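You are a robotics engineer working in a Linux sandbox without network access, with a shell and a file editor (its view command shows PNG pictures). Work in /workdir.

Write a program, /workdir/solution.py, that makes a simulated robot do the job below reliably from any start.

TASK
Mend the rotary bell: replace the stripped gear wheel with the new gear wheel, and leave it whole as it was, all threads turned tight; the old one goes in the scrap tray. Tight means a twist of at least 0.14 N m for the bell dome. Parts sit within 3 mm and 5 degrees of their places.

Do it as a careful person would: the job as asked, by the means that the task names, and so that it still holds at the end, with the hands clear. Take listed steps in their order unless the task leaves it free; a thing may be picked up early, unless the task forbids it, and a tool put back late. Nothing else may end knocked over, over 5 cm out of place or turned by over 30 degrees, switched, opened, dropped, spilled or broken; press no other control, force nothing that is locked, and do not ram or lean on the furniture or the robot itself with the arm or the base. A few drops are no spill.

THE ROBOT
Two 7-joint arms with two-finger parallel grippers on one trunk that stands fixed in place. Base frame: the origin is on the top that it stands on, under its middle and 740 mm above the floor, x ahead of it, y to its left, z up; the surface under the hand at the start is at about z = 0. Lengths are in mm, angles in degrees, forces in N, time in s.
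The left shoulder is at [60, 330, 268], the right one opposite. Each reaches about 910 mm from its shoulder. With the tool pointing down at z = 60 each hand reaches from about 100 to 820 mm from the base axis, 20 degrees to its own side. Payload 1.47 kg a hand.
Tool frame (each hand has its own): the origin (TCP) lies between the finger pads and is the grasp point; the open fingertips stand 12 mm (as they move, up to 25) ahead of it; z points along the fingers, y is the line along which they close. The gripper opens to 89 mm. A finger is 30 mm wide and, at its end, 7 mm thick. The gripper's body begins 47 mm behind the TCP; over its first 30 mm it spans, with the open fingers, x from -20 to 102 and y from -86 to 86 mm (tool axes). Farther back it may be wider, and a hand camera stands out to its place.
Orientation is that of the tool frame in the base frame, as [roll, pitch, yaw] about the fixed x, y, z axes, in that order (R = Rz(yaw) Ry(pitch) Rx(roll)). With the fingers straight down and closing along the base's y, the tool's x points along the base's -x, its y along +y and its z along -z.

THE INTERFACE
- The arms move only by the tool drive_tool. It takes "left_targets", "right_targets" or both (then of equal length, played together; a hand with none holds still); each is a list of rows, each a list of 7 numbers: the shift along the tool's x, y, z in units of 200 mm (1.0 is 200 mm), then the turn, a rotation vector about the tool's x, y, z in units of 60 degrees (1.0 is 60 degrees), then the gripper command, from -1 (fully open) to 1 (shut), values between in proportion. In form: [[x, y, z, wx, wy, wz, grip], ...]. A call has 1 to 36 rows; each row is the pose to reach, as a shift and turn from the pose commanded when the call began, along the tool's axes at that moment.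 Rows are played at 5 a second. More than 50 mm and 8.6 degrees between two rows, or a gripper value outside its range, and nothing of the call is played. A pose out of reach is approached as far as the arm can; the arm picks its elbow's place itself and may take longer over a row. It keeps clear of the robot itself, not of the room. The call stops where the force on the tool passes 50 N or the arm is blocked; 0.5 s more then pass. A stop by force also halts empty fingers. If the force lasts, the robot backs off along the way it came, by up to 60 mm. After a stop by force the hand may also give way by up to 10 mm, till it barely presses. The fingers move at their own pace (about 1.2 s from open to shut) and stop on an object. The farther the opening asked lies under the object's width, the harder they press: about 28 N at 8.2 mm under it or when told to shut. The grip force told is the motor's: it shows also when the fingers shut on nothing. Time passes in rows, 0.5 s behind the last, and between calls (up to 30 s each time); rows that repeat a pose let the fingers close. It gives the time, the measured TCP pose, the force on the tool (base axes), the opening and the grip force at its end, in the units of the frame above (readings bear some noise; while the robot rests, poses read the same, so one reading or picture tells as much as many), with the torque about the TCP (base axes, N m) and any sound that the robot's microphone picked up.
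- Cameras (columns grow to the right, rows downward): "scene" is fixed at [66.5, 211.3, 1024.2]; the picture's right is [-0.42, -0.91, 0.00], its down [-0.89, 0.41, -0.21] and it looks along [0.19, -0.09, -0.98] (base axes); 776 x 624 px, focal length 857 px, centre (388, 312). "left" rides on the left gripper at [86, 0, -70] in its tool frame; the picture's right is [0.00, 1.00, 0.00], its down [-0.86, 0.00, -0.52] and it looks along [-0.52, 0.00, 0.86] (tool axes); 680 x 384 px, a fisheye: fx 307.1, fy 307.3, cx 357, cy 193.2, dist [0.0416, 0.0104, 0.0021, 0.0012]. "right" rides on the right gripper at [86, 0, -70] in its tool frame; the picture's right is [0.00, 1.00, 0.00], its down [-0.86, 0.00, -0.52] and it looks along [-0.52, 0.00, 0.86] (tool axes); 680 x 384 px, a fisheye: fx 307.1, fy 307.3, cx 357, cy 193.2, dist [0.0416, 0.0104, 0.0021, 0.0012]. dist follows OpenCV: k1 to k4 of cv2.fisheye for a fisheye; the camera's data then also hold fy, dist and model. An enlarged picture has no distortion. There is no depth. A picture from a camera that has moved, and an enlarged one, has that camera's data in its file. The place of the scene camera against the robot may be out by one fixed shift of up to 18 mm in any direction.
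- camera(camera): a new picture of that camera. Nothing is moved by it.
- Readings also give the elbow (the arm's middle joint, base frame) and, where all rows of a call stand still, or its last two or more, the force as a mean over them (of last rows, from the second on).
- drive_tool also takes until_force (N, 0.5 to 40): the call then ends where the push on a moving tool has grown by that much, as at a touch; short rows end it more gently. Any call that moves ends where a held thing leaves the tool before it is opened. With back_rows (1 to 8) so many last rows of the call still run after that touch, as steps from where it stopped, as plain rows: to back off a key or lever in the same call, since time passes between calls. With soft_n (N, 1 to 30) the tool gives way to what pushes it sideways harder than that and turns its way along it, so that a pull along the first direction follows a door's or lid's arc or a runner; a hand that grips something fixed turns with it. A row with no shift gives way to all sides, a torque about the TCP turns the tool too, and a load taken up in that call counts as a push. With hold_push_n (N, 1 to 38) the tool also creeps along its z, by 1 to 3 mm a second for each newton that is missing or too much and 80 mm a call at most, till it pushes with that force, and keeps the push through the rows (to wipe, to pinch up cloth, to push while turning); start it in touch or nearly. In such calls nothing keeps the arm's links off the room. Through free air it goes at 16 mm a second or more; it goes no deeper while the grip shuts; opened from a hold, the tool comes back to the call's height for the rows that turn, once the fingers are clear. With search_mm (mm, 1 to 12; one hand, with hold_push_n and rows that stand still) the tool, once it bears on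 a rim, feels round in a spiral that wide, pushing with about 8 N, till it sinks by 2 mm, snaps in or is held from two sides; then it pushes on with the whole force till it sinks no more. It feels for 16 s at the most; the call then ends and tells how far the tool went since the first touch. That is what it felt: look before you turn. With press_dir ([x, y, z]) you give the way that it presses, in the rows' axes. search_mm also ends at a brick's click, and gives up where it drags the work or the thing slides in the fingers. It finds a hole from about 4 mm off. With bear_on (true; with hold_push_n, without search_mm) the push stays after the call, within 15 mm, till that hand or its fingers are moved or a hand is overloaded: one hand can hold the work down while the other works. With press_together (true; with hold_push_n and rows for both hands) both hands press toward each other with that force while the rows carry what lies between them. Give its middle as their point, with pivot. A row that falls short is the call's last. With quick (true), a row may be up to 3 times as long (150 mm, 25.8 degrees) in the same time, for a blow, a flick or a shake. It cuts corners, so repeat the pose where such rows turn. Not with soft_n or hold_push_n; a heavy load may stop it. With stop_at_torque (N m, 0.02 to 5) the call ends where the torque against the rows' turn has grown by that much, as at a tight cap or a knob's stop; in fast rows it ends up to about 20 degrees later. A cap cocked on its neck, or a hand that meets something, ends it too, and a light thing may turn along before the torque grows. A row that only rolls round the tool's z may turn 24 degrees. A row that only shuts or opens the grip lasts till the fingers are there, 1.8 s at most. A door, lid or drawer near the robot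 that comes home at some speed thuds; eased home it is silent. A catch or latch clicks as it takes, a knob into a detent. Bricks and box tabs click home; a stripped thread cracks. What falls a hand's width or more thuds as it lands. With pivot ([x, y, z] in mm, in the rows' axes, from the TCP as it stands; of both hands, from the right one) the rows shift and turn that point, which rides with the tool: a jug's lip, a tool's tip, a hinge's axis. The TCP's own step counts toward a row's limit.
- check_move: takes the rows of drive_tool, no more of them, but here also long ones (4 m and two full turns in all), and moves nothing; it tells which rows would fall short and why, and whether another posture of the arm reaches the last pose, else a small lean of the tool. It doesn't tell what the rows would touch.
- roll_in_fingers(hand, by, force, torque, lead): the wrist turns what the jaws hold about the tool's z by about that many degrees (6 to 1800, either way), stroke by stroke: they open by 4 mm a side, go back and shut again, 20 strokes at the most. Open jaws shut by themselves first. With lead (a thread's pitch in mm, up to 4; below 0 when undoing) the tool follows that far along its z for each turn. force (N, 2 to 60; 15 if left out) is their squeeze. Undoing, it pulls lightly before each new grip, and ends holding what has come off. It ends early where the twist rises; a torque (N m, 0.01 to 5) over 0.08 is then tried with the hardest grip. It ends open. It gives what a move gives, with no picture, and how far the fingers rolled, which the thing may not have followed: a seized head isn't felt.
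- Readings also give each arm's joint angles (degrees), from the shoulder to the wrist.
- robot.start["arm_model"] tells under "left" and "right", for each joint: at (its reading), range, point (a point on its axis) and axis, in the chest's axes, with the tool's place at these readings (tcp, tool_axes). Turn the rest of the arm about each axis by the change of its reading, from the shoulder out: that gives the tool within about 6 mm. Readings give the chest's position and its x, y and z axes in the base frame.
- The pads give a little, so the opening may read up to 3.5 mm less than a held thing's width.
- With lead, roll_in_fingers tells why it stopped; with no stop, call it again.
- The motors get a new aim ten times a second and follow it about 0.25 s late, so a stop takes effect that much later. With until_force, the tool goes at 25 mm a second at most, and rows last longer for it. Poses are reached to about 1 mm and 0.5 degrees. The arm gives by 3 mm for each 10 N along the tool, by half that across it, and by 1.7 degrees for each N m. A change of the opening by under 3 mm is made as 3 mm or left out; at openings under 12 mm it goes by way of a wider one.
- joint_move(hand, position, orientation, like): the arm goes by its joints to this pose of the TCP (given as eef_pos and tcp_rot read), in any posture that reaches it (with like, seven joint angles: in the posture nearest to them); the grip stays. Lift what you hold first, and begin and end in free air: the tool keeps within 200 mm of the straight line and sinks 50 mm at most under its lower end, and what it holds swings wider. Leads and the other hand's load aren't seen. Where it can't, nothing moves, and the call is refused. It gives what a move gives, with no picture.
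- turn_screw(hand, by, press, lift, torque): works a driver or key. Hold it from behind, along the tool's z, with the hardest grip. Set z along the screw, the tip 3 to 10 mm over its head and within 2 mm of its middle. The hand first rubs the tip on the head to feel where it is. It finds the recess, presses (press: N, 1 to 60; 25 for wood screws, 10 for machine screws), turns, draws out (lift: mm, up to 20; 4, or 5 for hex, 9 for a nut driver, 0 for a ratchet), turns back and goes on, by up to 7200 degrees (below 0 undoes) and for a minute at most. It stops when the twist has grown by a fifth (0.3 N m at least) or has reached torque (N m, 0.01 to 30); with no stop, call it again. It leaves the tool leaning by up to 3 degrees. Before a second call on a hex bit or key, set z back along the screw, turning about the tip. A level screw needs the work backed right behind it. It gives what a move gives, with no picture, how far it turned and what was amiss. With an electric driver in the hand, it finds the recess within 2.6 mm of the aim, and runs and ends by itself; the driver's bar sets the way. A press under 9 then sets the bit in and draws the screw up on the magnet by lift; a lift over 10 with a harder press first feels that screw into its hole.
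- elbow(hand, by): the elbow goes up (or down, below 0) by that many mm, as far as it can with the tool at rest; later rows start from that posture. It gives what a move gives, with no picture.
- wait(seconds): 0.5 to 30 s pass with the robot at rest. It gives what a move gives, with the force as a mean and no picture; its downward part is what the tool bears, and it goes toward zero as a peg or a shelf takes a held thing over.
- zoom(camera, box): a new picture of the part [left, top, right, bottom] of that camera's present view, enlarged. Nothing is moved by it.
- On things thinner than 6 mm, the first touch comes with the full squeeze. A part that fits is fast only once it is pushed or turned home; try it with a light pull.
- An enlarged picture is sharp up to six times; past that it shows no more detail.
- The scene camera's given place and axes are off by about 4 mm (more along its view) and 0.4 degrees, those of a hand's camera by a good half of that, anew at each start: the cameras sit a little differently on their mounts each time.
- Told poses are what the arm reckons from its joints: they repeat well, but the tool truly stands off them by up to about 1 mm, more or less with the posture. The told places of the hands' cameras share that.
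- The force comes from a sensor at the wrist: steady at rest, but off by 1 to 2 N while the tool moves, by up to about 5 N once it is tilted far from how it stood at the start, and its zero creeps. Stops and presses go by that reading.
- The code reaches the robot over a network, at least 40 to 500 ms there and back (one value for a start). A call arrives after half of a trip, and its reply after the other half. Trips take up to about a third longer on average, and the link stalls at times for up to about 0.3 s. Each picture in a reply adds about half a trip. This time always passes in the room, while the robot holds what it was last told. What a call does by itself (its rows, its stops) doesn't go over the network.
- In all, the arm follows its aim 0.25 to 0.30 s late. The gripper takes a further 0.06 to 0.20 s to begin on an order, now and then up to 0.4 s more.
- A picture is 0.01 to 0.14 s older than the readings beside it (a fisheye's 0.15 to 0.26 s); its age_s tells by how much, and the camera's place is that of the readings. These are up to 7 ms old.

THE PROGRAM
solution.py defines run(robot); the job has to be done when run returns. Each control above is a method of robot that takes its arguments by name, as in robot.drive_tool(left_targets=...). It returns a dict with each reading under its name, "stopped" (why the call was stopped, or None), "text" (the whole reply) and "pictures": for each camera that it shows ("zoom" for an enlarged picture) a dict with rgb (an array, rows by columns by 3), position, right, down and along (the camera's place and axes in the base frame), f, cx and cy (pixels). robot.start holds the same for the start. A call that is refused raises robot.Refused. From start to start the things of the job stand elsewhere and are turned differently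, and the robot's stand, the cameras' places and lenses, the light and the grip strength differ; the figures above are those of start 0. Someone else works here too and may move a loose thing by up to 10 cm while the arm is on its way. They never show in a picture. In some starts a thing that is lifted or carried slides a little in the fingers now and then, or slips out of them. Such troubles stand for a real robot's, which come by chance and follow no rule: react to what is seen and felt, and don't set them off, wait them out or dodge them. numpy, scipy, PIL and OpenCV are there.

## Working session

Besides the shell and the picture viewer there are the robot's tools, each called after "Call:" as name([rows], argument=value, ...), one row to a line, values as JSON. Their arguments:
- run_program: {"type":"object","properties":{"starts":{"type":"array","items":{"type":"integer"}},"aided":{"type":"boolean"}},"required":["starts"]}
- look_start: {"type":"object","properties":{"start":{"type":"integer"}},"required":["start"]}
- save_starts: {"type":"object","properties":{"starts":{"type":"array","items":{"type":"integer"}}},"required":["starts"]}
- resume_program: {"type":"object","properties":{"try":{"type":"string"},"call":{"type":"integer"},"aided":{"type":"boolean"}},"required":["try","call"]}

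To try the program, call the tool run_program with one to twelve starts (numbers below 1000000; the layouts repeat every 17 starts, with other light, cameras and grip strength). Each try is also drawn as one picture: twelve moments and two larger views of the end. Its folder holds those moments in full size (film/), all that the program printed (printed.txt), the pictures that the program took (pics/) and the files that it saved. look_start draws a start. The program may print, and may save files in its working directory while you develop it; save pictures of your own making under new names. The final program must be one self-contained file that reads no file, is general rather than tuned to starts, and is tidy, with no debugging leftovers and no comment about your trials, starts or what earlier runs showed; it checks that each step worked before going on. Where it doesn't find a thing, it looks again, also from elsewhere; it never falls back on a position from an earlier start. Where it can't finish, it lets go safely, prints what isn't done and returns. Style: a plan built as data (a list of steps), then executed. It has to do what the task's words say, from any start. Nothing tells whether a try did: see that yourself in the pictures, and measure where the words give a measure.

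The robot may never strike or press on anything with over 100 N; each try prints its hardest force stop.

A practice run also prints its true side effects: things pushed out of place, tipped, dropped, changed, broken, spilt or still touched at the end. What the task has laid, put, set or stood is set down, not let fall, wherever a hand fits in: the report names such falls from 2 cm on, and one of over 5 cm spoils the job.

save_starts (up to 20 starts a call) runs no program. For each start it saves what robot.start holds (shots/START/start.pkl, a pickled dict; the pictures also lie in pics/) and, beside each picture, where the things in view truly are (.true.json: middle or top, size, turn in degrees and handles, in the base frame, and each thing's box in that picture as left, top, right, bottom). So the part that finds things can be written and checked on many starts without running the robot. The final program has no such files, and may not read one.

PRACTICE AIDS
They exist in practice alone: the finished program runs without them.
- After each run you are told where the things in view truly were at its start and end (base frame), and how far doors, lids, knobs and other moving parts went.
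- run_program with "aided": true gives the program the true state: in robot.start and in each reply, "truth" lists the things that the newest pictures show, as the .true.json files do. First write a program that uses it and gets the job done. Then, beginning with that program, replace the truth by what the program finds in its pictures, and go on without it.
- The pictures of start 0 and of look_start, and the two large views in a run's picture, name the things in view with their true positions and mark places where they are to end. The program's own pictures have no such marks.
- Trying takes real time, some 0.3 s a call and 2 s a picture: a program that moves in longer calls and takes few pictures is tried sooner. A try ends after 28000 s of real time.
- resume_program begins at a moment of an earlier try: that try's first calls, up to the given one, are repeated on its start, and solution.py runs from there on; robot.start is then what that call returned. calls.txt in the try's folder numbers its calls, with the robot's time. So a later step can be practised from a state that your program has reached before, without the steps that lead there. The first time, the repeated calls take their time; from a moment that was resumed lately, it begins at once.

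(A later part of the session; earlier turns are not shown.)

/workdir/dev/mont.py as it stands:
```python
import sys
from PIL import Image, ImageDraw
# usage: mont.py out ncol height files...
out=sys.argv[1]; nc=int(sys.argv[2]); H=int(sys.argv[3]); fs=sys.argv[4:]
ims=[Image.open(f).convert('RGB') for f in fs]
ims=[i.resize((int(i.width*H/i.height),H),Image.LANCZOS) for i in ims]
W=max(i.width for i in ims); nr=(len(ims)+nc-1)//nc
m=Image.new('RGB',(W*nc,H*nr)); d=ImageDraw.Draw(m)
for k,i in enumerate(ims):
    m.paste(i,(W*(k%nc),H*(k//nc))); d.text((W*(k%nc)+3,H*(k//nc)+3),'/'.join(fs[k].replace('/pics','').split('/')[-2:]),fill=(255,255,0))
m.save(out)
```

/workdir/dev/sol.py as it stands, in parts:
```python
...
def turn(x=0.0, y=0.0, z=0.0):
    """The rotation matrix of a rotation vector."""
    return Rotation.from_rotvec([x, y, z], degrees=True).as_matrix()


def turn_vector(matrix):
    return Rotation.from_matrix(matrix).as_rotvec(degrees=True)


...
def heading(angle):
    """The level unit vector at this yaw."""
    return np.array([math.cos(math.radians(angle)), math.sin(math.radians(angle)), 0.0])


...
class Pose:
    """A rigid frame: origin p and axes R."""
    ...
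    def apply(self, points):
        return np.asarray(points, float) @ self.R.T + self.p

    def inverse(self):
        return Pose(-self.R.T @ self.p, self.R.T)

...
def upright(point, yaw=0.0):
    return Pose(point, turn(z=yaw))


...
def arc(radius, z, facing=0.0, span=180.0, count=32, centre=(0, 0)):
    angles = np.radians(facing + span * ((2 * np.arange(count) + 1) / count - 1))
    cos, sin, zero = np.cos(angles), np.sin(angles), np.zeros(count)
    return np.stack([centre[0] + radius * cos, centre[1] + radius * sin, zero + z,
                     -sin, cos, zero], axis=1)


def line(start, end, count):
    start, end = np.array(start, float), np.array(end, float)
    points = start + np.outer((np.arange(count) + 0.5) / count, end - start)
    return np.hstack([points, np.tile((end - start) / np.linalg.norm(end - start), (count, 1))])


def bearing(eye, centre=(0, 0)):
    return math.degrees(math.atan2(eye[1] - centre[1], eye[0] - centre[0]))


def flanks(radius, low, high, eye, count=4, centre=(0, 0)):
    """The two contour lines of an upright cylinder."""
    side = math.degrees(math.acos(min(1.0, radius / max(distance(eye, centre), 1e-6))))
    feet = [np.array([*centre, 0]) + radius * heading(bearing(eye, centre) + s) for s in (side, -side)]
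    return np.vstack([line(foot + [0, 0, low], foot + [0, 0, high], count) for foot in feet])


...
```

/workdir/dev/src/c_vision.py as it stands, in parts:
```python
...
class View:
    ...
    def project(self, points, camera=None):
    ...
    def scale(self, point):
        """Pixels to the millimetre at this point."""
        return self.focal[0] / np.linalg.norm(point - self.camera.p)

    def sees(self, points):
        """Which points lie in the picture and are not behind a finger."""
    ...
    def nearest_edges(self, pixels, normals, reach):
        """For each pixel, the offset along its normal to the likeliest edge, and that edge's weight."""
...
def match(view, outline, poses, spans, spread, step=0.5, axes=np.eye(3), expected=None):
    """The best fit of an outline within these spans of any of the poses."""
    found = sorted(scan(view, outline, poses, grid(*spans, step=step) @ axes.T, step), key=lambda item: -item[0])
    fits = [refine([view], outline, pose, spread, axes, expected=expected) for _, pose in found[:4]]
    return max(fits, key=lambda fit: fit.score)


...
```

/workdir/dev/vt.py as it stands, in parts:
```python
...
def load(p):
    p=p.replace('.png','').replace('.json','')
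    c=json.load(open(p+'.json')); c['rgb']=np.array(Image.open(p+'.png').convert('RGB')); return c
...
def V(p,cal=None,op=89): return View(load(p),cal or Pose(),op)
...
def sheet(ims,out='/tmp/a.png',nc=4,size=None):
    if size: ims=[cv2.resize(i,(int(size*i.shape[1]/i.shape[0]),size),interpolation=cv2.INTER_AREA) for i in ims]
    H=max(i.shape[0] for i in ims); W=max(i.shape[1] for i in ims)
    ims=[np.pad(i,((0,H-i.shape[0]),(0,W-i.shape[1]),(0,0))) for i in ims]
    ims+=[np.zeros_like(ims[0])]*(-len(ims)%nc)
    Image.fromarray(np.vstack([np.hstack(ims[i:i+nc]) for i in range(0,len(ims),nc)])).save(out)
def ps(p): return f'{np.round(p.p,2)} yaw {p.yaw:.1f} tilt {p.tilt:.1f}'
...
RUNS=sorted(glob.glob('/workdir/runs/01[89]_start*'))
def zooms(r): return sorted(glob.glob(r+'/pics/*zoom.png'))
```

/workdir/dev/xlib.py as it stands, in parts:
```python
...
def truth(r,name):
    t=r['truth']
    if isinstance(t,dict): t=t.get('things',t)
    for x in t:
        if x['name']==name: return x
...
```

View /tmp/b.png

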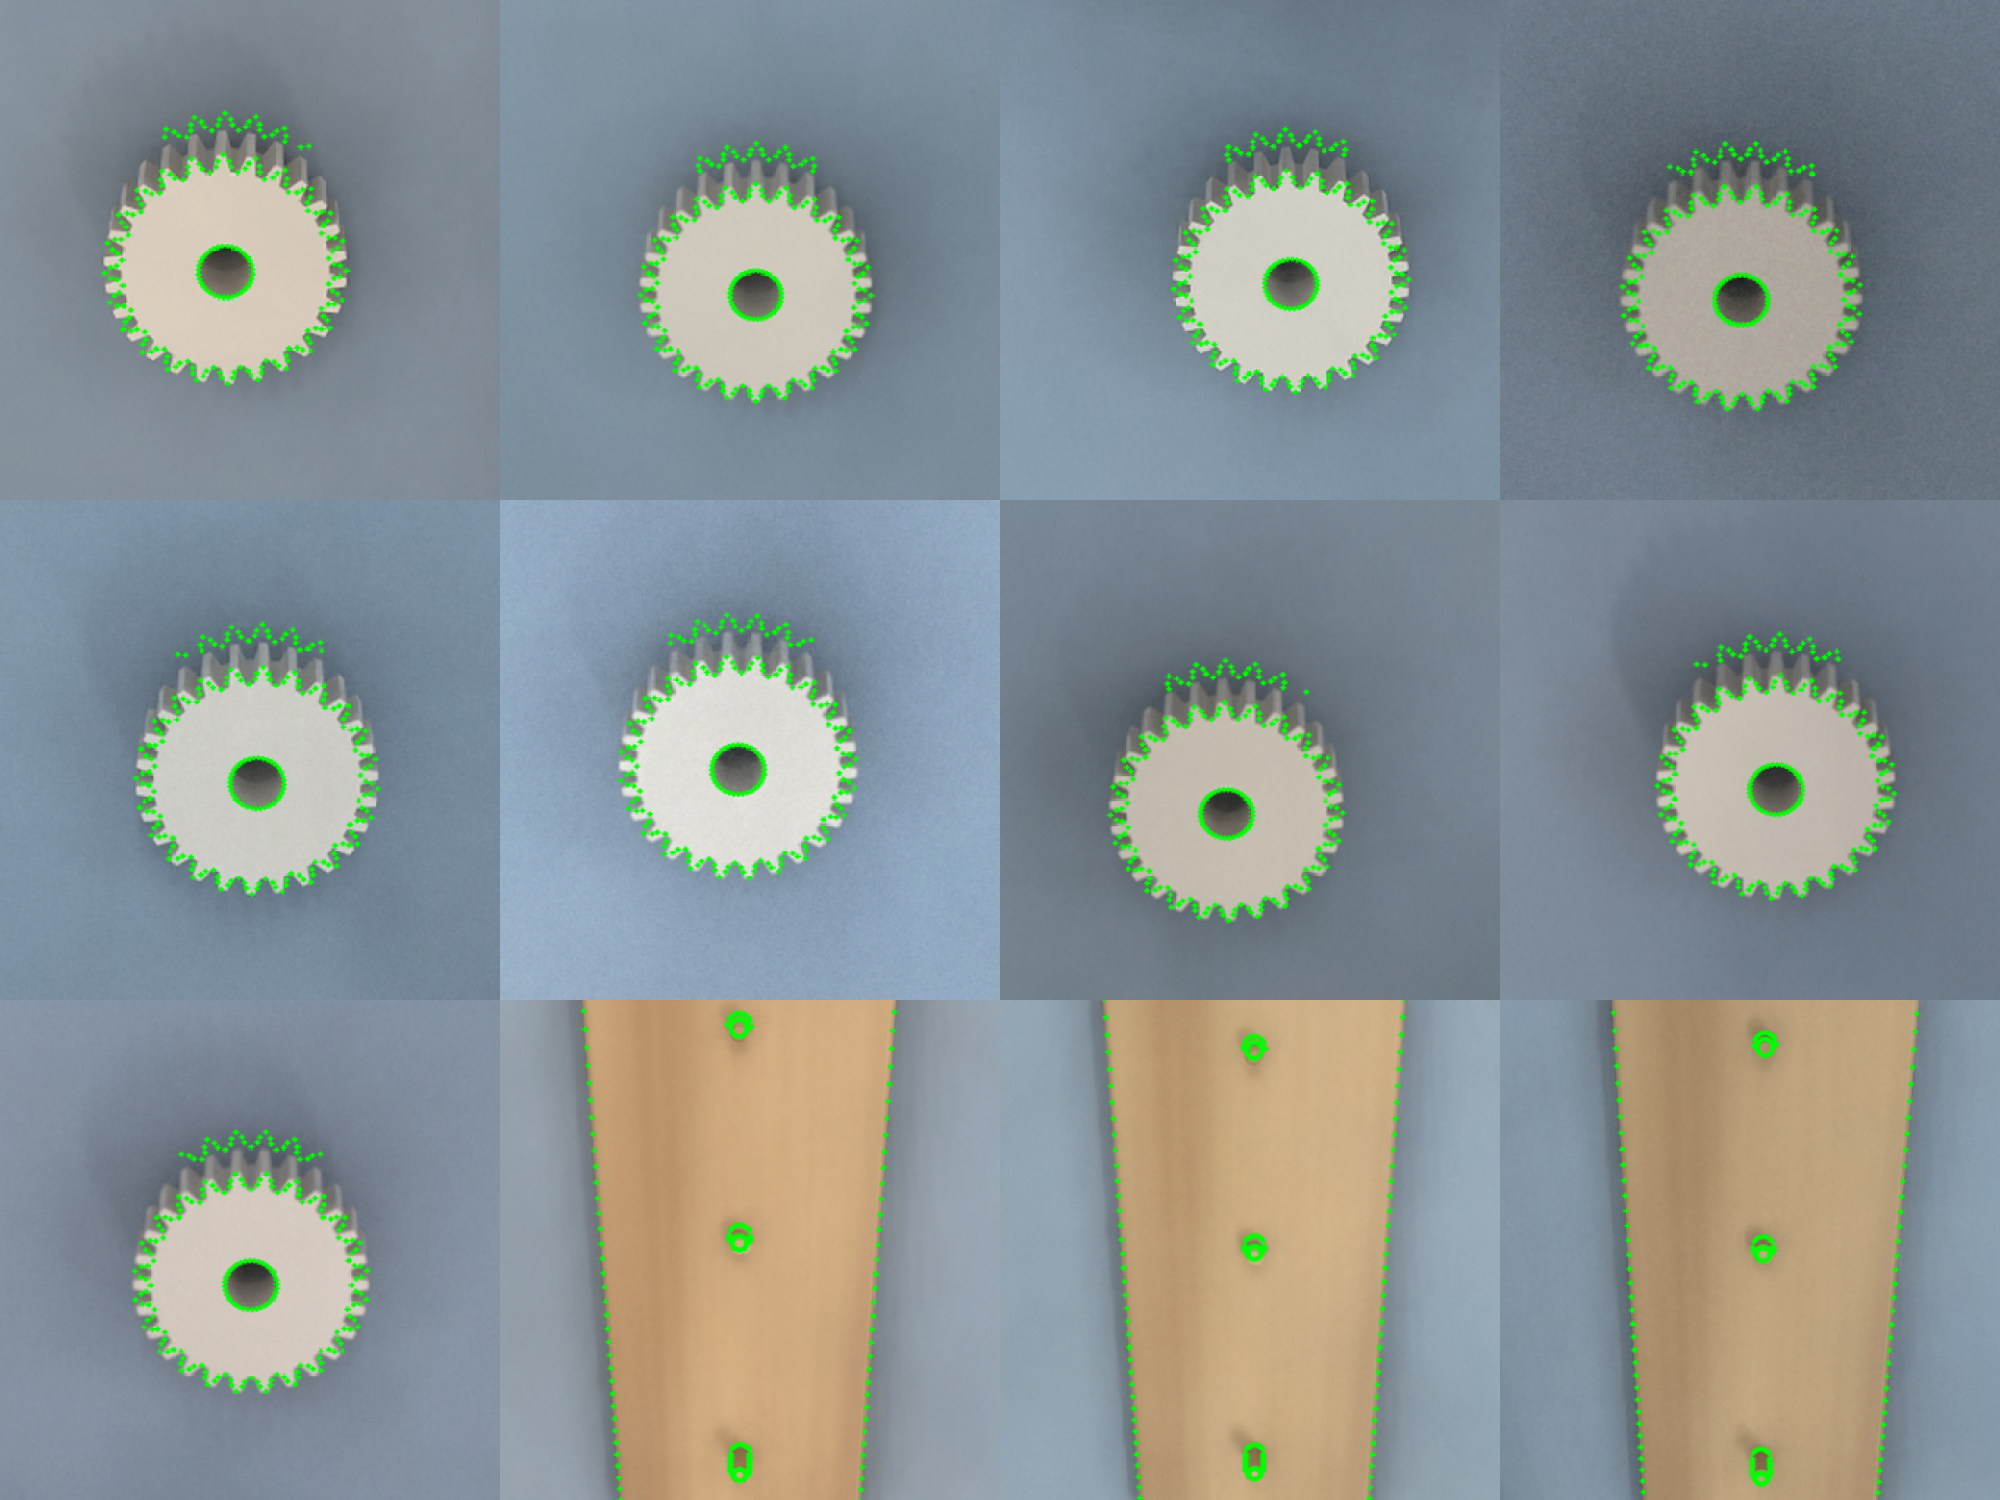

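```bash
cd /workdir; cat > dev/t_gear.py <<'E'
from vt import *
import pickle
cals=pickle.load(open('dev/cals.pkl','rb'))
out=[]
for r in RUNS[:3]:
    T=json.load(open(r+'/truth.json'))
    v=V(zooms(r)[5],Pose(*cals[r])); P=np.array(T['new gear wheel']['centre'])*[1,1,0]
    g=match(v,lambda e:arc(2.3,11),[upright(P)],(4,4,0),(3,3,0,0,0,0),step=0.3)
    a=np.radians(np.arange(0,360,0.25)); rr=np.arange(7,12,0.02)
    pts=g.pose.p+np.stack([rr[:,None]*np.cos(a),rr[:,None]*np.sin(a),11+0*rr[:,None]*a],-1)
    uv=v.project(pts).astype(np.float32); im=cv2.remap(v.rgb,uv[...,0],uv[...,1],cv2.INTER_CUBIC)
    F=np.abs(np.fft.rfft(im[120,:,0])); print(np.argsort(-F[10:])[:3]+10)
    out.append(np.clip(im,0,255).astype(np.uint8))
sheet(out,nc=1)
E
python3 dev/t_gear.py; python3 dev/mont.py /tmp/m.png 3 680 runs/010_start1/pics/{254,243}_zoom.png runs/008_start1/pics/206_zoom.png
```

```text
[ 26  78 130]
[26 78 25]
[ 26  78 130]
```

View /tmp/m.png

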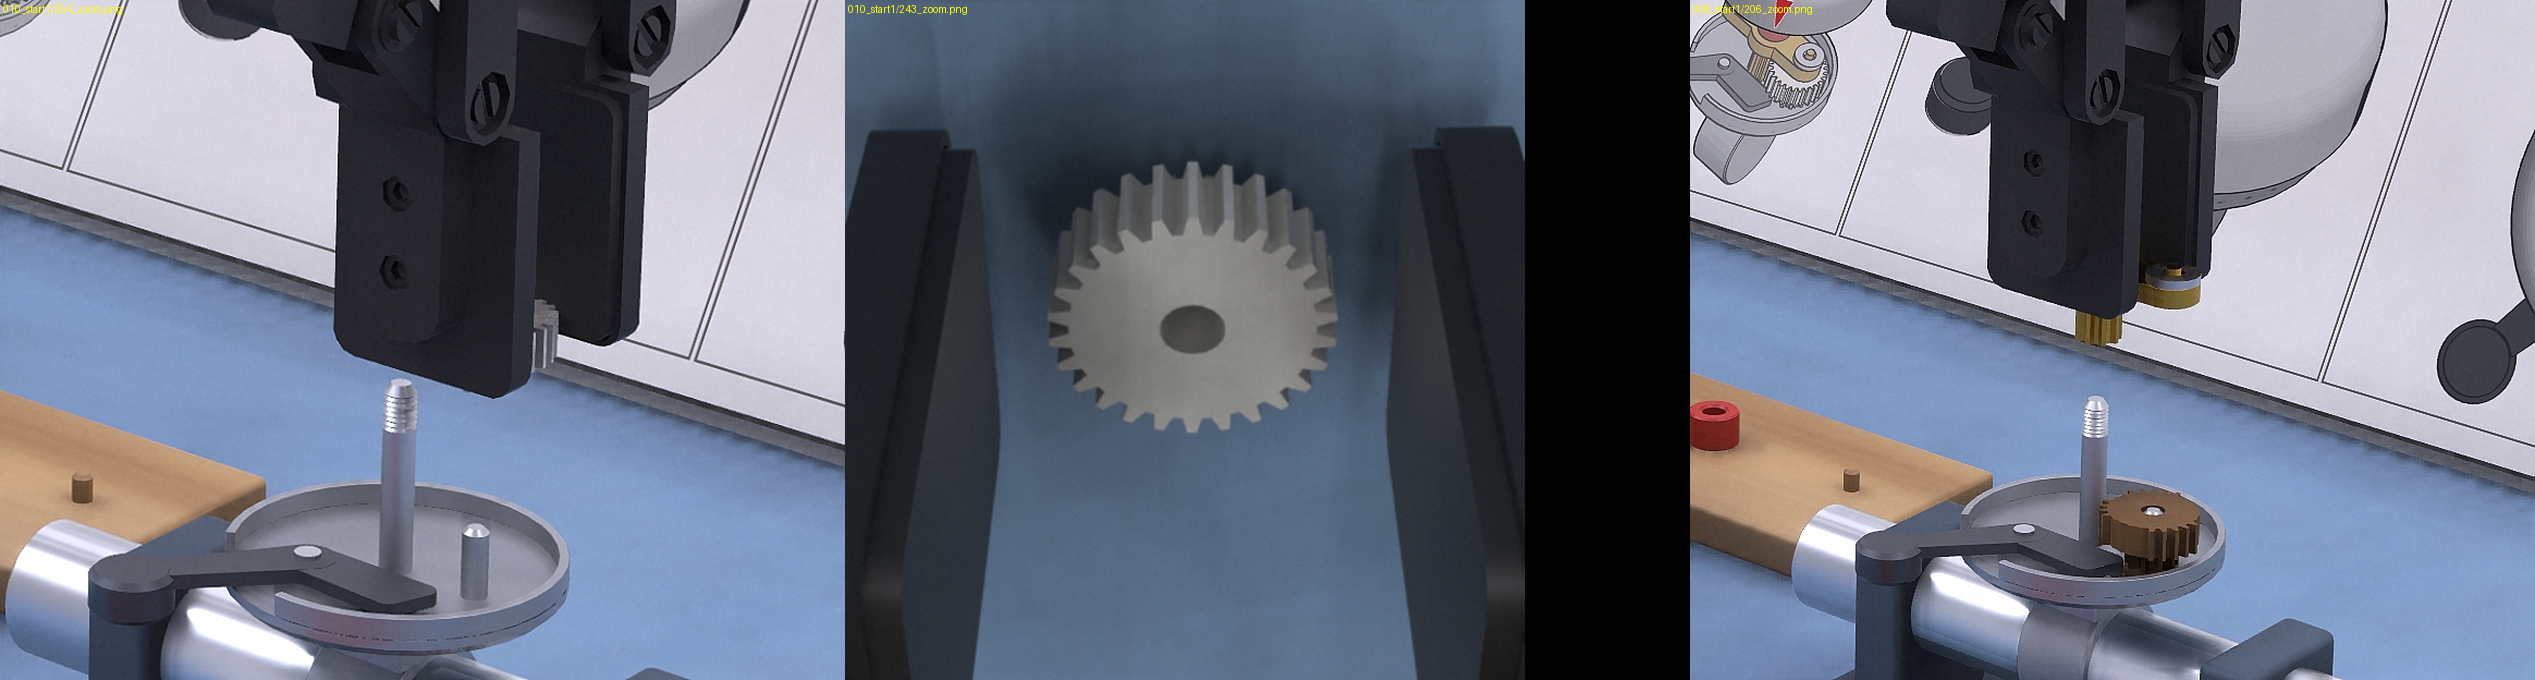

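```bash
cd /workdir; cat > dev/shapefit.py <<'E'
from vt import *
import pickle
from scipy.optimize import least_squares
def joint(items,x0,sig,reaches=(0.8,0.5,0.35,0.25,0.25)):
    """items: list of (view, calname, fn(p)->(outline,pose)); cal params calname+'0..5'"""
    names=list(x0); x=np.array([x0[n] for n in names],float); s=np.array([sig.get(n,5.) for n in names]); xs=np.array([0 if n.startswith('cal') else x0[n] for n in names])
    def cam(v,c,p): return v.told@Pose([p[c+str(i)] for i in range(3)],turn(*[p[c+str(i)] for i in range(3,6)]))
    def pts(it,p,eye=None):
        v,c,fn=it; o,pose=fn(p); C=cam(v,c,p)
        if eye is None: eye=pose.inverse().apply(C.p)
        e=o(eye); return e,pose,C,eye
    for reach in reaches:
        p=dict(zip(names,x)); obs=[]
        for it in items:
            v=it[0]; e,pose,C,eye=pts(it,p); v.camera=C
            keep=v.sees(pose.apply(e[:,:3])); e=e[keep]
            uv=v.project(pose.apply(e[:,:3])); t=v.project(pose.apply(e[:,:3]+.1*e[:,3:]))-uv; t/=np.linalg.norm(t,axis=1,keepdims=True); n=t[:,::-1]*[1,-1]
            sc=v.scale(pose.p); off,w=v.nearest_edges(uv,n,max(reach*sc,2)); obs.append((eye,keep,uv+off[:,None]*n,n,w*6000/len(w),sc))
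        def res(x,only=None):
            p=dict(zip(names,x)); out=[]
            for it,(eye,keep,tg,n,w,sc) in zip(items,obs):
                e,pose,C,_=pts(it,p,eye); out.append(((it[0].project(pose.apply(e[keep,:3]),C)-tg)*n).sum(1)/sc)
            return np.concatenate(out)
        r=res(x); J=np.stack([(res(x+0.01*np.eye(len(x))[k])-r)/0.01 for k in range(len(x))],1); W=np.concatenate([o[4] for o in obs])
        for _ in range(4):
            t=W/(1+(3*r/reach)**2); H=(J.T*t)@J+np.diag(s**-2); d=-np.linalg.solve(H,J.T@(t*r)+(x-xs)/s**2); x=x+d; r=r+J@d
    print('rms',np.sqrt(np.average(r**2,weights=t)))
    return dict(zip(names,x)),dict(zip(names,np.sqrt(np.diag(np.linalg.inv(H)))))
def dome_o(p):
    def o(eye):
        radii, middle = np.array([p['dr'],p['dr'],p['dc']]), np.array([0, 0, p['dm']])
        ray = (eye - middle) / radii; reach = np.linalg.norm(ray); across = heading(bearing(eye) + 90); up = np.cross(ray / reach, across)
        angles = np.radians(np.linspace(-8, 188, 90))[:, None]; rim = np.cos(angles) * across + np.sin(angles) * up
        points = middle + radii * (ray / reach ** 2 + math.sqrt(1 - 1 / reach ** 2) * rim)
        tangents = radii * (np.cos(angles) * up - np.sin(angles) * across) / radii[0]
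        return np.vstack([np.hstack([points, tangents]), arc(p['dr2'], p['dz'], bearing(eye), 68, 64)])
    return o
def teeth(p,z):
    edges=[]; k=360/26
    for t in range(26):
        out, across = heading(k*t), heading(k*t+90)
        edges += [arc(p['gt'], z, k*t, count=1), arc(p['gr'], z, k*t+k/2, count=1)]
        edges += [line(9.0*out+side*p['w1']*across+[0,0,z],10.0*out+side*p['w2']*across+[0,0,z],2) for side in (-1,1)]
    return np.vstack(edges)
T0=teeth(dict(gt=10.3,gr=8.85,w1=.7,w2=.4),0)
_c={}
def gear_o(p):
    key=(p['gt'],p['gr'],p['w1'],p['w2'])
    if key not in _c: _c[key]=teeth(p,0)
    t=_c[key]
    return lambda eye: np.vstack([t+[0,0,p['gz'],0,0,0],arc(p['gh'],p['gz'],count=36),(t+[0,0,p['gf'],0,0,0])[T0[:,:3]@heading(bearing(eye))>7.5]])
def board_o(p):
    def o(eye):
        edges=[]
        for side in (-1,1): edges += [line([-66,p['bw']*side,10],[66,p['bw']*side,10],40),line([p['bl']*side,-26,10],[p['bl']*side,26,10],24)]
        for j,n in enumerate((3,5,10)):
            c=(p['px%d'%j],0); h=p['ph%d'%j]; near=bearing(eye,c)
            edges.append(np.vstack([arc(p['pt'],h,count=16,centre=c),arc(p['pr'],0,near,70,8,c),flanks(p['pr'],.3,h-.8,eye,n,c)])+[0,0,10,0,0,0])
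        return np.vstack(edges)
    return o
if __name__=='__main__':
    cals=pickle.load(open('dev/cals.pkl','rb'))
    x0=dict(dr=29,dr2=29,dc=17.8,dm=10.2,dz=0,gt=10.3,gr=8.85,w1=.7,w2=.4,gz=11,gf=4,gh=2.3,bw=29.74,bl=69.7,px0=-52,px1=-10.3,px2=43.9,ph0=3.3,ph1=5.1,ph2=10.2,pt=1.53,pr=2.2)
    sig=dict(gz=0.01,dr=.3,dr2=.3,dz=0.01); items=[]
    for k,r in enumerate(RUNS):
        T=json.load(open(r+'/truth.json')); C=Pose(*cals[r]); z=zooms(r); c='cal%d_'%k
        for i,val in enumerate([*C.p,*turn_vector(C.R)]): x0[c+str(i)]=val; sig[c+str(i)]=[2.5,2.5,4,.25,.25,.25][i]
        B=T['bell dome']['centre']; x0['Bx%d'%k],x0['By%d'%k]=B[:2]; sig['Bx%d'%k]=sig['By%d'%k]=0.5
        for j in range(3): items.append((V(z[j],C),c,lambda p,k=k:(dome_o(p),upright([p['Bx%d'%k],p['By%d'%k],60]))))
        P=np.array(T['bell parts board']['centre'])*[1,1,0]; x0['Px%d'%k],x0['Py%d'%k]=P[:2]; x0['Pa%d'%k]=90; sig['Px%d'%k]=sig['Py%d'%k]=0.6; x0['Pz%d'%k]=0; sig['Pz%d'%k]=0.4
        items.append((V(z[3],C),c,lambda p,k=k:(board_o(p),upright([p['Px%d'%k],p['Py%d'%k],p['Pz%d'%k]],p['Pa%d'%k]))))
        v=V(z[5],C); G=np.array(T['new gear wheel']['centre'])*[1,1,0]
        g=match(v,gear_o(x0),[upright(G,y) for y in np.arange(0,13.8,2.3)],(4,4,0),(3,3,0,0,0,3),step=0.4); print(ps(g.pose),g.score,T['new gear wheel']['yaw']%(360/26))
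        x0['Gx%d'%k],x0['Gy%d'%k]=g.pose.p[:2]; x0['Ga%d'%k]=g.pose.yaw
        items.append((v,c,lambda p,k=k:(gear_o(p),upright([p['Gx%d'%k],p['Gy%d'%k],0],p['Ga%d'%k]))))
    p,e=joint(items,x0,sig,reaches=(1.5,1,.6,.4,.3,.25))
    print({k:(round(float(v),2),round(float(e[k]),2)) for k,v in list(p.items())[:22]})
    for k,r in enumerate(RUNS):
        T=json.load(open(r+'/truth.json'))
        print(np.round([p['cal%d_%d'%(k,i)] for i in range(6)],2),np.round([p[n+str(k)] for n in ('Bx','By','Px','Py','Pz','Pa','Gx','Gy')],2),T['new gear wheel']['centre'])
E
time python3 dev/shapefit.py
```

```text
[103.04 -21.72   0.  ] yaw 8.4 tilt 0.0 0.8863771182148648 8.46153846153846
[189.13  10.55   0.  ] yaw 6.7 tilt 0.0 0.864517666666331 6.53846153846154
[184.04 113.98   0.  ] yaw 9.7 tilt 0.0 0.8813298447491854 10.15384615384616
[224.05  11.9    0.  ] yaw 14.3 tilt 0.0 0.7937633365121628 0.6923076923076934
[339.36 -17.29   0.  ] yaw 3.9 tilt 0.0 0.8474797532583173 3.2307692307692264
[265.31 -39.76   0.  ] yaw -2.0 tilt 0.0 0.8183301331089518 12.153846153846153
[375.82 -73.6    0.  ] yaw 8.7 tilt 0.0 0.8505759035442836 9.0
[218.14  21.89   0.  ] yaw 6.4 tilt 0.0 0.8482696607755363 6.0
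[329.42  -8.19   0.  ] yaw 13.9 tilt 0.0 0.8264814596466156 13.84615384615384
rms 0.053379788852563025
{'dr': (28.88, 0.13), 'dr2': (28.85, 0.13), 'dc': (19.97, 0.31), 'dm': (9.89, 0.18), 'dz': (-0.0, 0.01), 'gt': (10.38, 0.04), 'gr': (8.89, 0.03), 'w1': (0.71, 0.02), 'w2': (0.47, 0.02), 'gz': (11.0, 0.01), 'gf': (5.14, 0.07), 'gh': (2.27, 0.01), 'bw': (29.72, 0.11), 'bl': (69.9, 0.26), 'px0': (-51.3, 0.2), 'px1': (-9.63, 0.06), 'px2': (44.57, 0.17), 'ph0': (5.87, 0.32), 'ph1': (4.29, 0.14), 'ph2': (9.1, 0.11), 'pt': (1.8, 0.02), 'pr': (2.18, 0.02)}
[1.62 1.33 4.41 0.13 0.14 0.06] [ 2.6813e+02  6.9820e+01  3.3823e+02  2.3978e+02  7.0000e-02  8.9700e+01
  1.0295e+02 -2.1240e+01] [103.0, -21.0, 6.0]
[ 0.63  0.09 -6.45 -0.21 -0.1  -0.09] [ 3.1781e+02  1.1973e+02  3.8765e+02  2.8995e+02 -3.6000e-01  8.9910e+01
  1.8909e+02  1.1330e+01] [189.0, 12.0, 6.0]
[-2.9   0.39 -1.79 -0.08 -0.05 -0.01] [ 3.1818e+02  1.6963e+02  3.8797e+02  3.3943e+02 -9.0000e-02  8.9990e+01
  1.8404e+02  1.1464e+02] [184.0, 115.0, 6.0]
[ 0.69 -0.65  1.07  0.08 -0.05 -0.05] [317.54  20.45 387.71 190.38   0.    90.28 224.21  12.44] [224.0, 12.0, 6.0]
[-0.6   1.18  3.99  0.25  0.06  0.05] [ 2.6785e+02  7.1010e+01  3.3786e+02  2.4055e+02  1.1000e-01  9.0140e+01
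  3.3948e+02 -1.7040e+01] [340.0, -18.0, 6.0]
[ 0.73  1.19 -0.49 -0.15  0.12  0.06] [ 2.6818e+02  1.7043e+02  3.3847e+02  3.4021e+02  9.0000e-02  8.9850e+01
  2.6523e+02 -3.9180e+01] [265.0, -40.0, 6.0]
[ 2.5  -0.83 -3.81  0.08  0.06 -0.04] [ 3.1803e+02  1.9980e+01  3.8795e+02  1.8966e+02 -5.0000e-02  9.0020e+01
  3.7593e+02 -7.3020e+01] [376.0, -73.0, 6.0]
[-1.38 -0.03  0.91 -0.12 -0.07 -0.03] [3.1773e+02 1.2002e+02 3.8773e+02 2.8983e+02 2.0000e-02 9.0060e+01
 2.1818e+02 2.2780e+01] [218.0, 23.0, 6.0]
[ 0.63  0.18 -3.16 -0.22 -0.04  0.05] [ 3.1803e+02  1.2010e+02  3.8767e+02  2.8968e+02  1.3000e-01  9.0320e+01
  3.2948e+02 -7.6700e+00] [330.0, -8.0, 6.0]
real	0m21.446s
user	0m21.700s
sys	0m0.670s
```

```bash
cd /workdir; grep -h -i "striker\|collar\|stripped" runs/008_start1/printed.txt | head -2 | cut -c1-400; python3 - <<'E'
import glob,json
for f in glob.glob('/workdir/runs/0*/*.json')+glob.glob('/workdir/runs/0*/*.txt'):
    if 'start1/' in f: print(f)
E
cat > dev/shapefit1.py <<'E'
from shapefit import *
def P(r,n): return f'runs/{r}_start1/pics/{n:03d}_zoom'
x0=dict(dr=28.9,dr2=28.9,dc=20,dm=9.9,dz=0,gt=10.38,gr=8.89,w1=.71,w2=.47,gz=11,gf=5.14,gh=2.27,bw=29.72,bl=69.9,px0=-51.6,px1=-9.8,px2=44.3,ph0=3.3,ph1=5.1,ph2=10.2,pt=1.53,pr=2.2,
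  wz=72.4,wy=17.08,wr=5.28,wi=2.18,tz=84.9,tr=1.54,vx=-10.03,vy=9.05,vz=58.1,vr=2.07,giny=-14,ginz=55,hz=71,hr=8,hb=2.9,
  c1z=7.7,c1r=6,c2z=.45,c3r=3.44,c3z=8,c4r=5.7,cz=71,Bx=318.2,By=169.4,Sx=318.2,Sy=169.4,Px=388.1,Py=339.4,Pa=90,Pz=0,Dx=256.7,Dy=327,Dz=0,Gx=408,Gy=33,Ga=6.5,Gz=0,Ha=6.5,Hx=318.1,Kx=388,Ky=330)
sig=dict(gz=.01,dz=.01,gt=.03,gr=.03,w1=.02,w2=.02,gf=.07,gh=.02,bw=.1,bl=.2,dr=.1,dr2=.1,Pz=.3,Dz=.3,Gz=.3,cz=0.4,c3z=0.01)
c='cal'
for i,val in enumerate([-.25,-1.51,-.91,-.19,.16,.27]): x0[c+str(i)]=val; sig[c+str(i)]=[2.5,2.5,4,.25,.25,.25][i]
def washers(p): return lambda eye: np.vstack([arc(r,p['wz'],count=n,centre=(0,s*p['wy'])) for s in (-1,1) for r,n in ((p['wr'],32),(p['wi'],14))])
def hub(p): return lambda eye: np.vstack([arc(p['hb'],p['hz'],bearing(eye),80,14),arc(p['hr'],p['hz'],0,42,10),arc(p['hr'],p['hz'],180,42,10)])
def post(p,dot=True): return lambda eye: np.vstack([arc(p['tr'],p['tz'],count=16)]+([arc(p['vr'],p['vz'],count=16,centre=(p['vx'],p['vy']))] if dot else []))
def collar(p):
    def o(eye):
        near=bearing(eye)
        return np.vstack([arc(p['c1r'],p['c1z'],near+180,80,28),arc(p['c1r'],p['c2z'],near,70,26),arc(p['c3r'],p['c3z'],near,110,22),arc(p['c4r'],p['c3z'],near,70,14),flanks(p['c1r'],.8,7.4,eye)])
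    return o
items=[]
def add(pic,op,fn): items.append((V(pic,CAL1,op),c,fn))
for pic,op in [(P('006',n),89) for n in (82,90,98,105)]+[(P('008',147),89),(P('008',149),89),(P('008',176),26),(P('008',197),29),(P('008',199),29)]:
    add(pic,op,lambda p:(washers(p),upright([p['Sx'],p['Sy'],0])))
    add(pic,op,lambda p,d='098' not in pic:(post(p,d),upright([p['Bx'],p['By'],0])))
    if int(pic[-8:-5])<190: add(pic,op,lambda p:(collar(p),upright([p['Bx'],p['By'],p['cz']])))
    else: add(pic,op,lambda p:(hub(p),upright([p['Sx'],p['Sy'],0])))
for pic,op in [(P('008',220),32),(P('011',266),32),(P('010',251),19),(P('011',256),19)]: add(pic,op,lambda p,d='266' in pic or '220' in pic:(post(p) if d else (lambda e:arc(p['vr'],p['vz'],count=16,centre=(p['vx'],p['vy']))),upright([p['Bx'],p['By'],0])))
x0['ginz']=55.6
for pic,op in [(P('011',266),32)]: add(pic,op,lambda p:(gear_o(p),upright([p['Hx'],p['By']+p['giny'],p['ginz']],p['Ha'])))
for n in (113,118,124,129): add(P('006',n),89,lambda p:(board_o(p),upright([p['Px'],p['Py'],p['Pz']],p['Pa'])))
add(P('008',215),28,lambda p:(board_o(p),upright([p['Px'],p['Py'],p['Pz']],p['Pa'])))
add(P('008',192),26,lambda p:(collar(p),upright([p['Kx'],p['Ky'],10+p['Pz']])))
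for n in (339,341,343): add(P('012',n),89,lambda p:(dome_o(p),upright([p['Dx'],p['Dy'],p['Dz']])))
for n in (239,241,243): add(P('010',n),32,lambda p:(gear_o(p),upright([p['Gx'],p['Gy'],p['Gz']],p['Ga'])))
p,e=joint(items,x0,sig,reaches=(1.2,.8,.6,.4,.3,.25,.25))
print({k:(round(float(v),2),round(float(e[k]),2)) for k,v in p.items()})
ims={}
for v,_,fn in items:
    o,pose=fn(p); key=tuple(np.round(v.told.p,1))+(v.focal[0],)
    im=ims.setdefault(key,np.clip((v.rgb/255)**0.7*255,0,255).astype(np.uint8).copy())
    pts,n=v.edges(o,pose)
    for a in v.project(pose.apply(pts)): cv2.circle(im,(int(a[0]*16),int(a[1]*16)),16,(0,255,0),-1,cv2.LINE_AA,4)
sheet([i[60:620,100:580] for i in ims.values()],nc=7,size=400)
E
time python3 dev/shapefit1.py
```

```text
   TRUTH [('new gear wheel', [408.0, 33.0, 6.0], -35.0, 0), ('bell striker', [318.0, 170.0, 64.0], -90.0, 0), ('retaining collar', [318.0, 170.0, 103.0], -90.0, 0), ('bell dome', [257.0, 328.0, 14.0], 53.0, 0), ('stripped gear wheel', [318.0, 156.0, 61.0], -90.0, 0)]
   TRUTH [('new gear wheel', [408.0, 33.0, 6.0], -35.0, 0), ('bell striker', [318.0, 170.0, 64.0], -90.0, 0), ('retaining collar', [388.0, 330.0, 14.0], -105.0, 0), ('bell dome', [257.0, 328.0, 14.0], 53.0, 0), ('stripped gear wheel', [318.0, 156.0, 61.0], -90.0, 0)]
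/workdir/runs/005_start1/calls.txt
/workdir/runs/005_start1/printed.txt
/workdir/runs/014_start1/calls.txt
/workdir/runs/014_start1/printed.txt
/workdir/runs/004_start1/calls.txt
/workdir/runs/004_start1/printed.txt
/workdir/runs/011_start1/calls.txt
/workdir/runs/011_start1/printed.txt
/workdir/runs/009_start1/calls.txt
/workdir/runs/009_start1/printed.txt
/workdir/runs/008_start1/calls.txt
/workdir/runs/008_start1/printed.txt
/workdir/runs/012_start1/calls.txt
/workdir/runs/012_start1/printed.txt
/workdir/runs/006_start1/calls.txt
/workdir/runs/006_start1/printed.txt
/workdir/runs/002_start1/calls.txt
/workdir/runs/002_start1/printed.txt
/workdir/runs/003_start1/calls.txt
/workdir/runs/003_start1/printed.txt
/workdir/runs/017_start1/calls.txt
/workdir/runs/017_start1/printed.txt
/workdir/runs/015_start1/calls.txt
/workdir/runs/015_start1/printed.txt
/workdir/runs/016_start1/calls.txt
/workdir/runs/016_start1/printed.txt
/workdir/runs/013_start1/calls.txt
/workdir/runs/013_start1/printed.txt
/workdir/runs/010_start1/calls.txt
/workdir/runs/010_start1/printed.txt
rms 0.07452299615782508
{'dr': (28.93, 0.06), 'dr2': (28.94, 0.04), 'dc': (17.91, 0.37), 'dm': (10.18, 0.27), 'dz': (0.0, 0.01), 'gt': (10.37, 0.02), 'gr': (8.89, 0.02), 'w1': (0.71, 0.02), 'w2': (0.47, 0.02), 'gz': (11.0, 0.01), 'gf': (5.11, 0.05), 'gh': (2.27, 0.02), 'bw': (29.81, 0.02), 'bl': (69.9, 0.2), 'px0': (-51.33, 0.21), 'px1': (-9.7, 0.21), 'px2': (44.6, 0.21), 'ph0': (3.24, 0.12), 'ph1': (5.17, 0.07), 'ph2': (10.18, 0.07), 'pt': (1.51, 0.02), 'pr': (2.2, 0.02), 'wz': (72.01, 0.17), 'wy': (17.05, 0.01), 'wr': (5.3, 0.01), 'wi': (2.14, 0.01), 'tz': (84.74, 0.17), 'tr': (1.54, 0.01), 'vx': (-10.07, 0.01), 'vy': (9.23, 0.02), 'vz': (57.69, 0.17), 'vr': (2.07, 0.01), 'giny': (-14.26, 0.8), 'ginz': (56.12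, 1.14), 'hz': (70.33, 0.17), 'hr': (7.94, 0.01), 'hb': (3.02, 0.02), 'c1z': (7.57, 0.06), 'c1r': (5.99, 0.02), 'c2z': (0.16, 0.07), 'c3r': (3.42, 0.02), 'c3z': (8.0, 0.01), 'c4r': (6.27, 0.03), 'cz': (71.02, 0.17), 'Bx': (318.08, 0.01), 'By': (169.13, 0.01), 'Sx': (318.17, 0.01), 'Sy': (169.28, 0.01), 'Px': (388.25, 0.01), 'Py': (339.09, 0.22), 'Pa': (90.01, 0.02), 'Pz': (-0.59, 0.18), 'Dx': (257.69, 0.02), 'Dy': (326.86, 0.07), 'Dz': (0.09, 0.18), 'Gx': (407.6, 0.02), 'Gy': (31.67, 0.05), 'Ga': (6.4, 0.09), 'Gz': (0.54, 0.17), 'Ha': (3.93, 0.32), 'Hx': (318.0, 0.06), 'Kx': (388.28, 0.02), 'Ky': (328.97, 0.08), 'cal0': (-0.1, 0.03), 'cal1': (-1.63, 0.1), 'cal2': (-0.61, 0.15), 'cal3': (-0.14, 0.02), 'cal4': (0.07, 0.01), 'cal5': (0.3, 0.01)}
real	0m13.700s
user	0m13.542s
sys	0m0.940s
```

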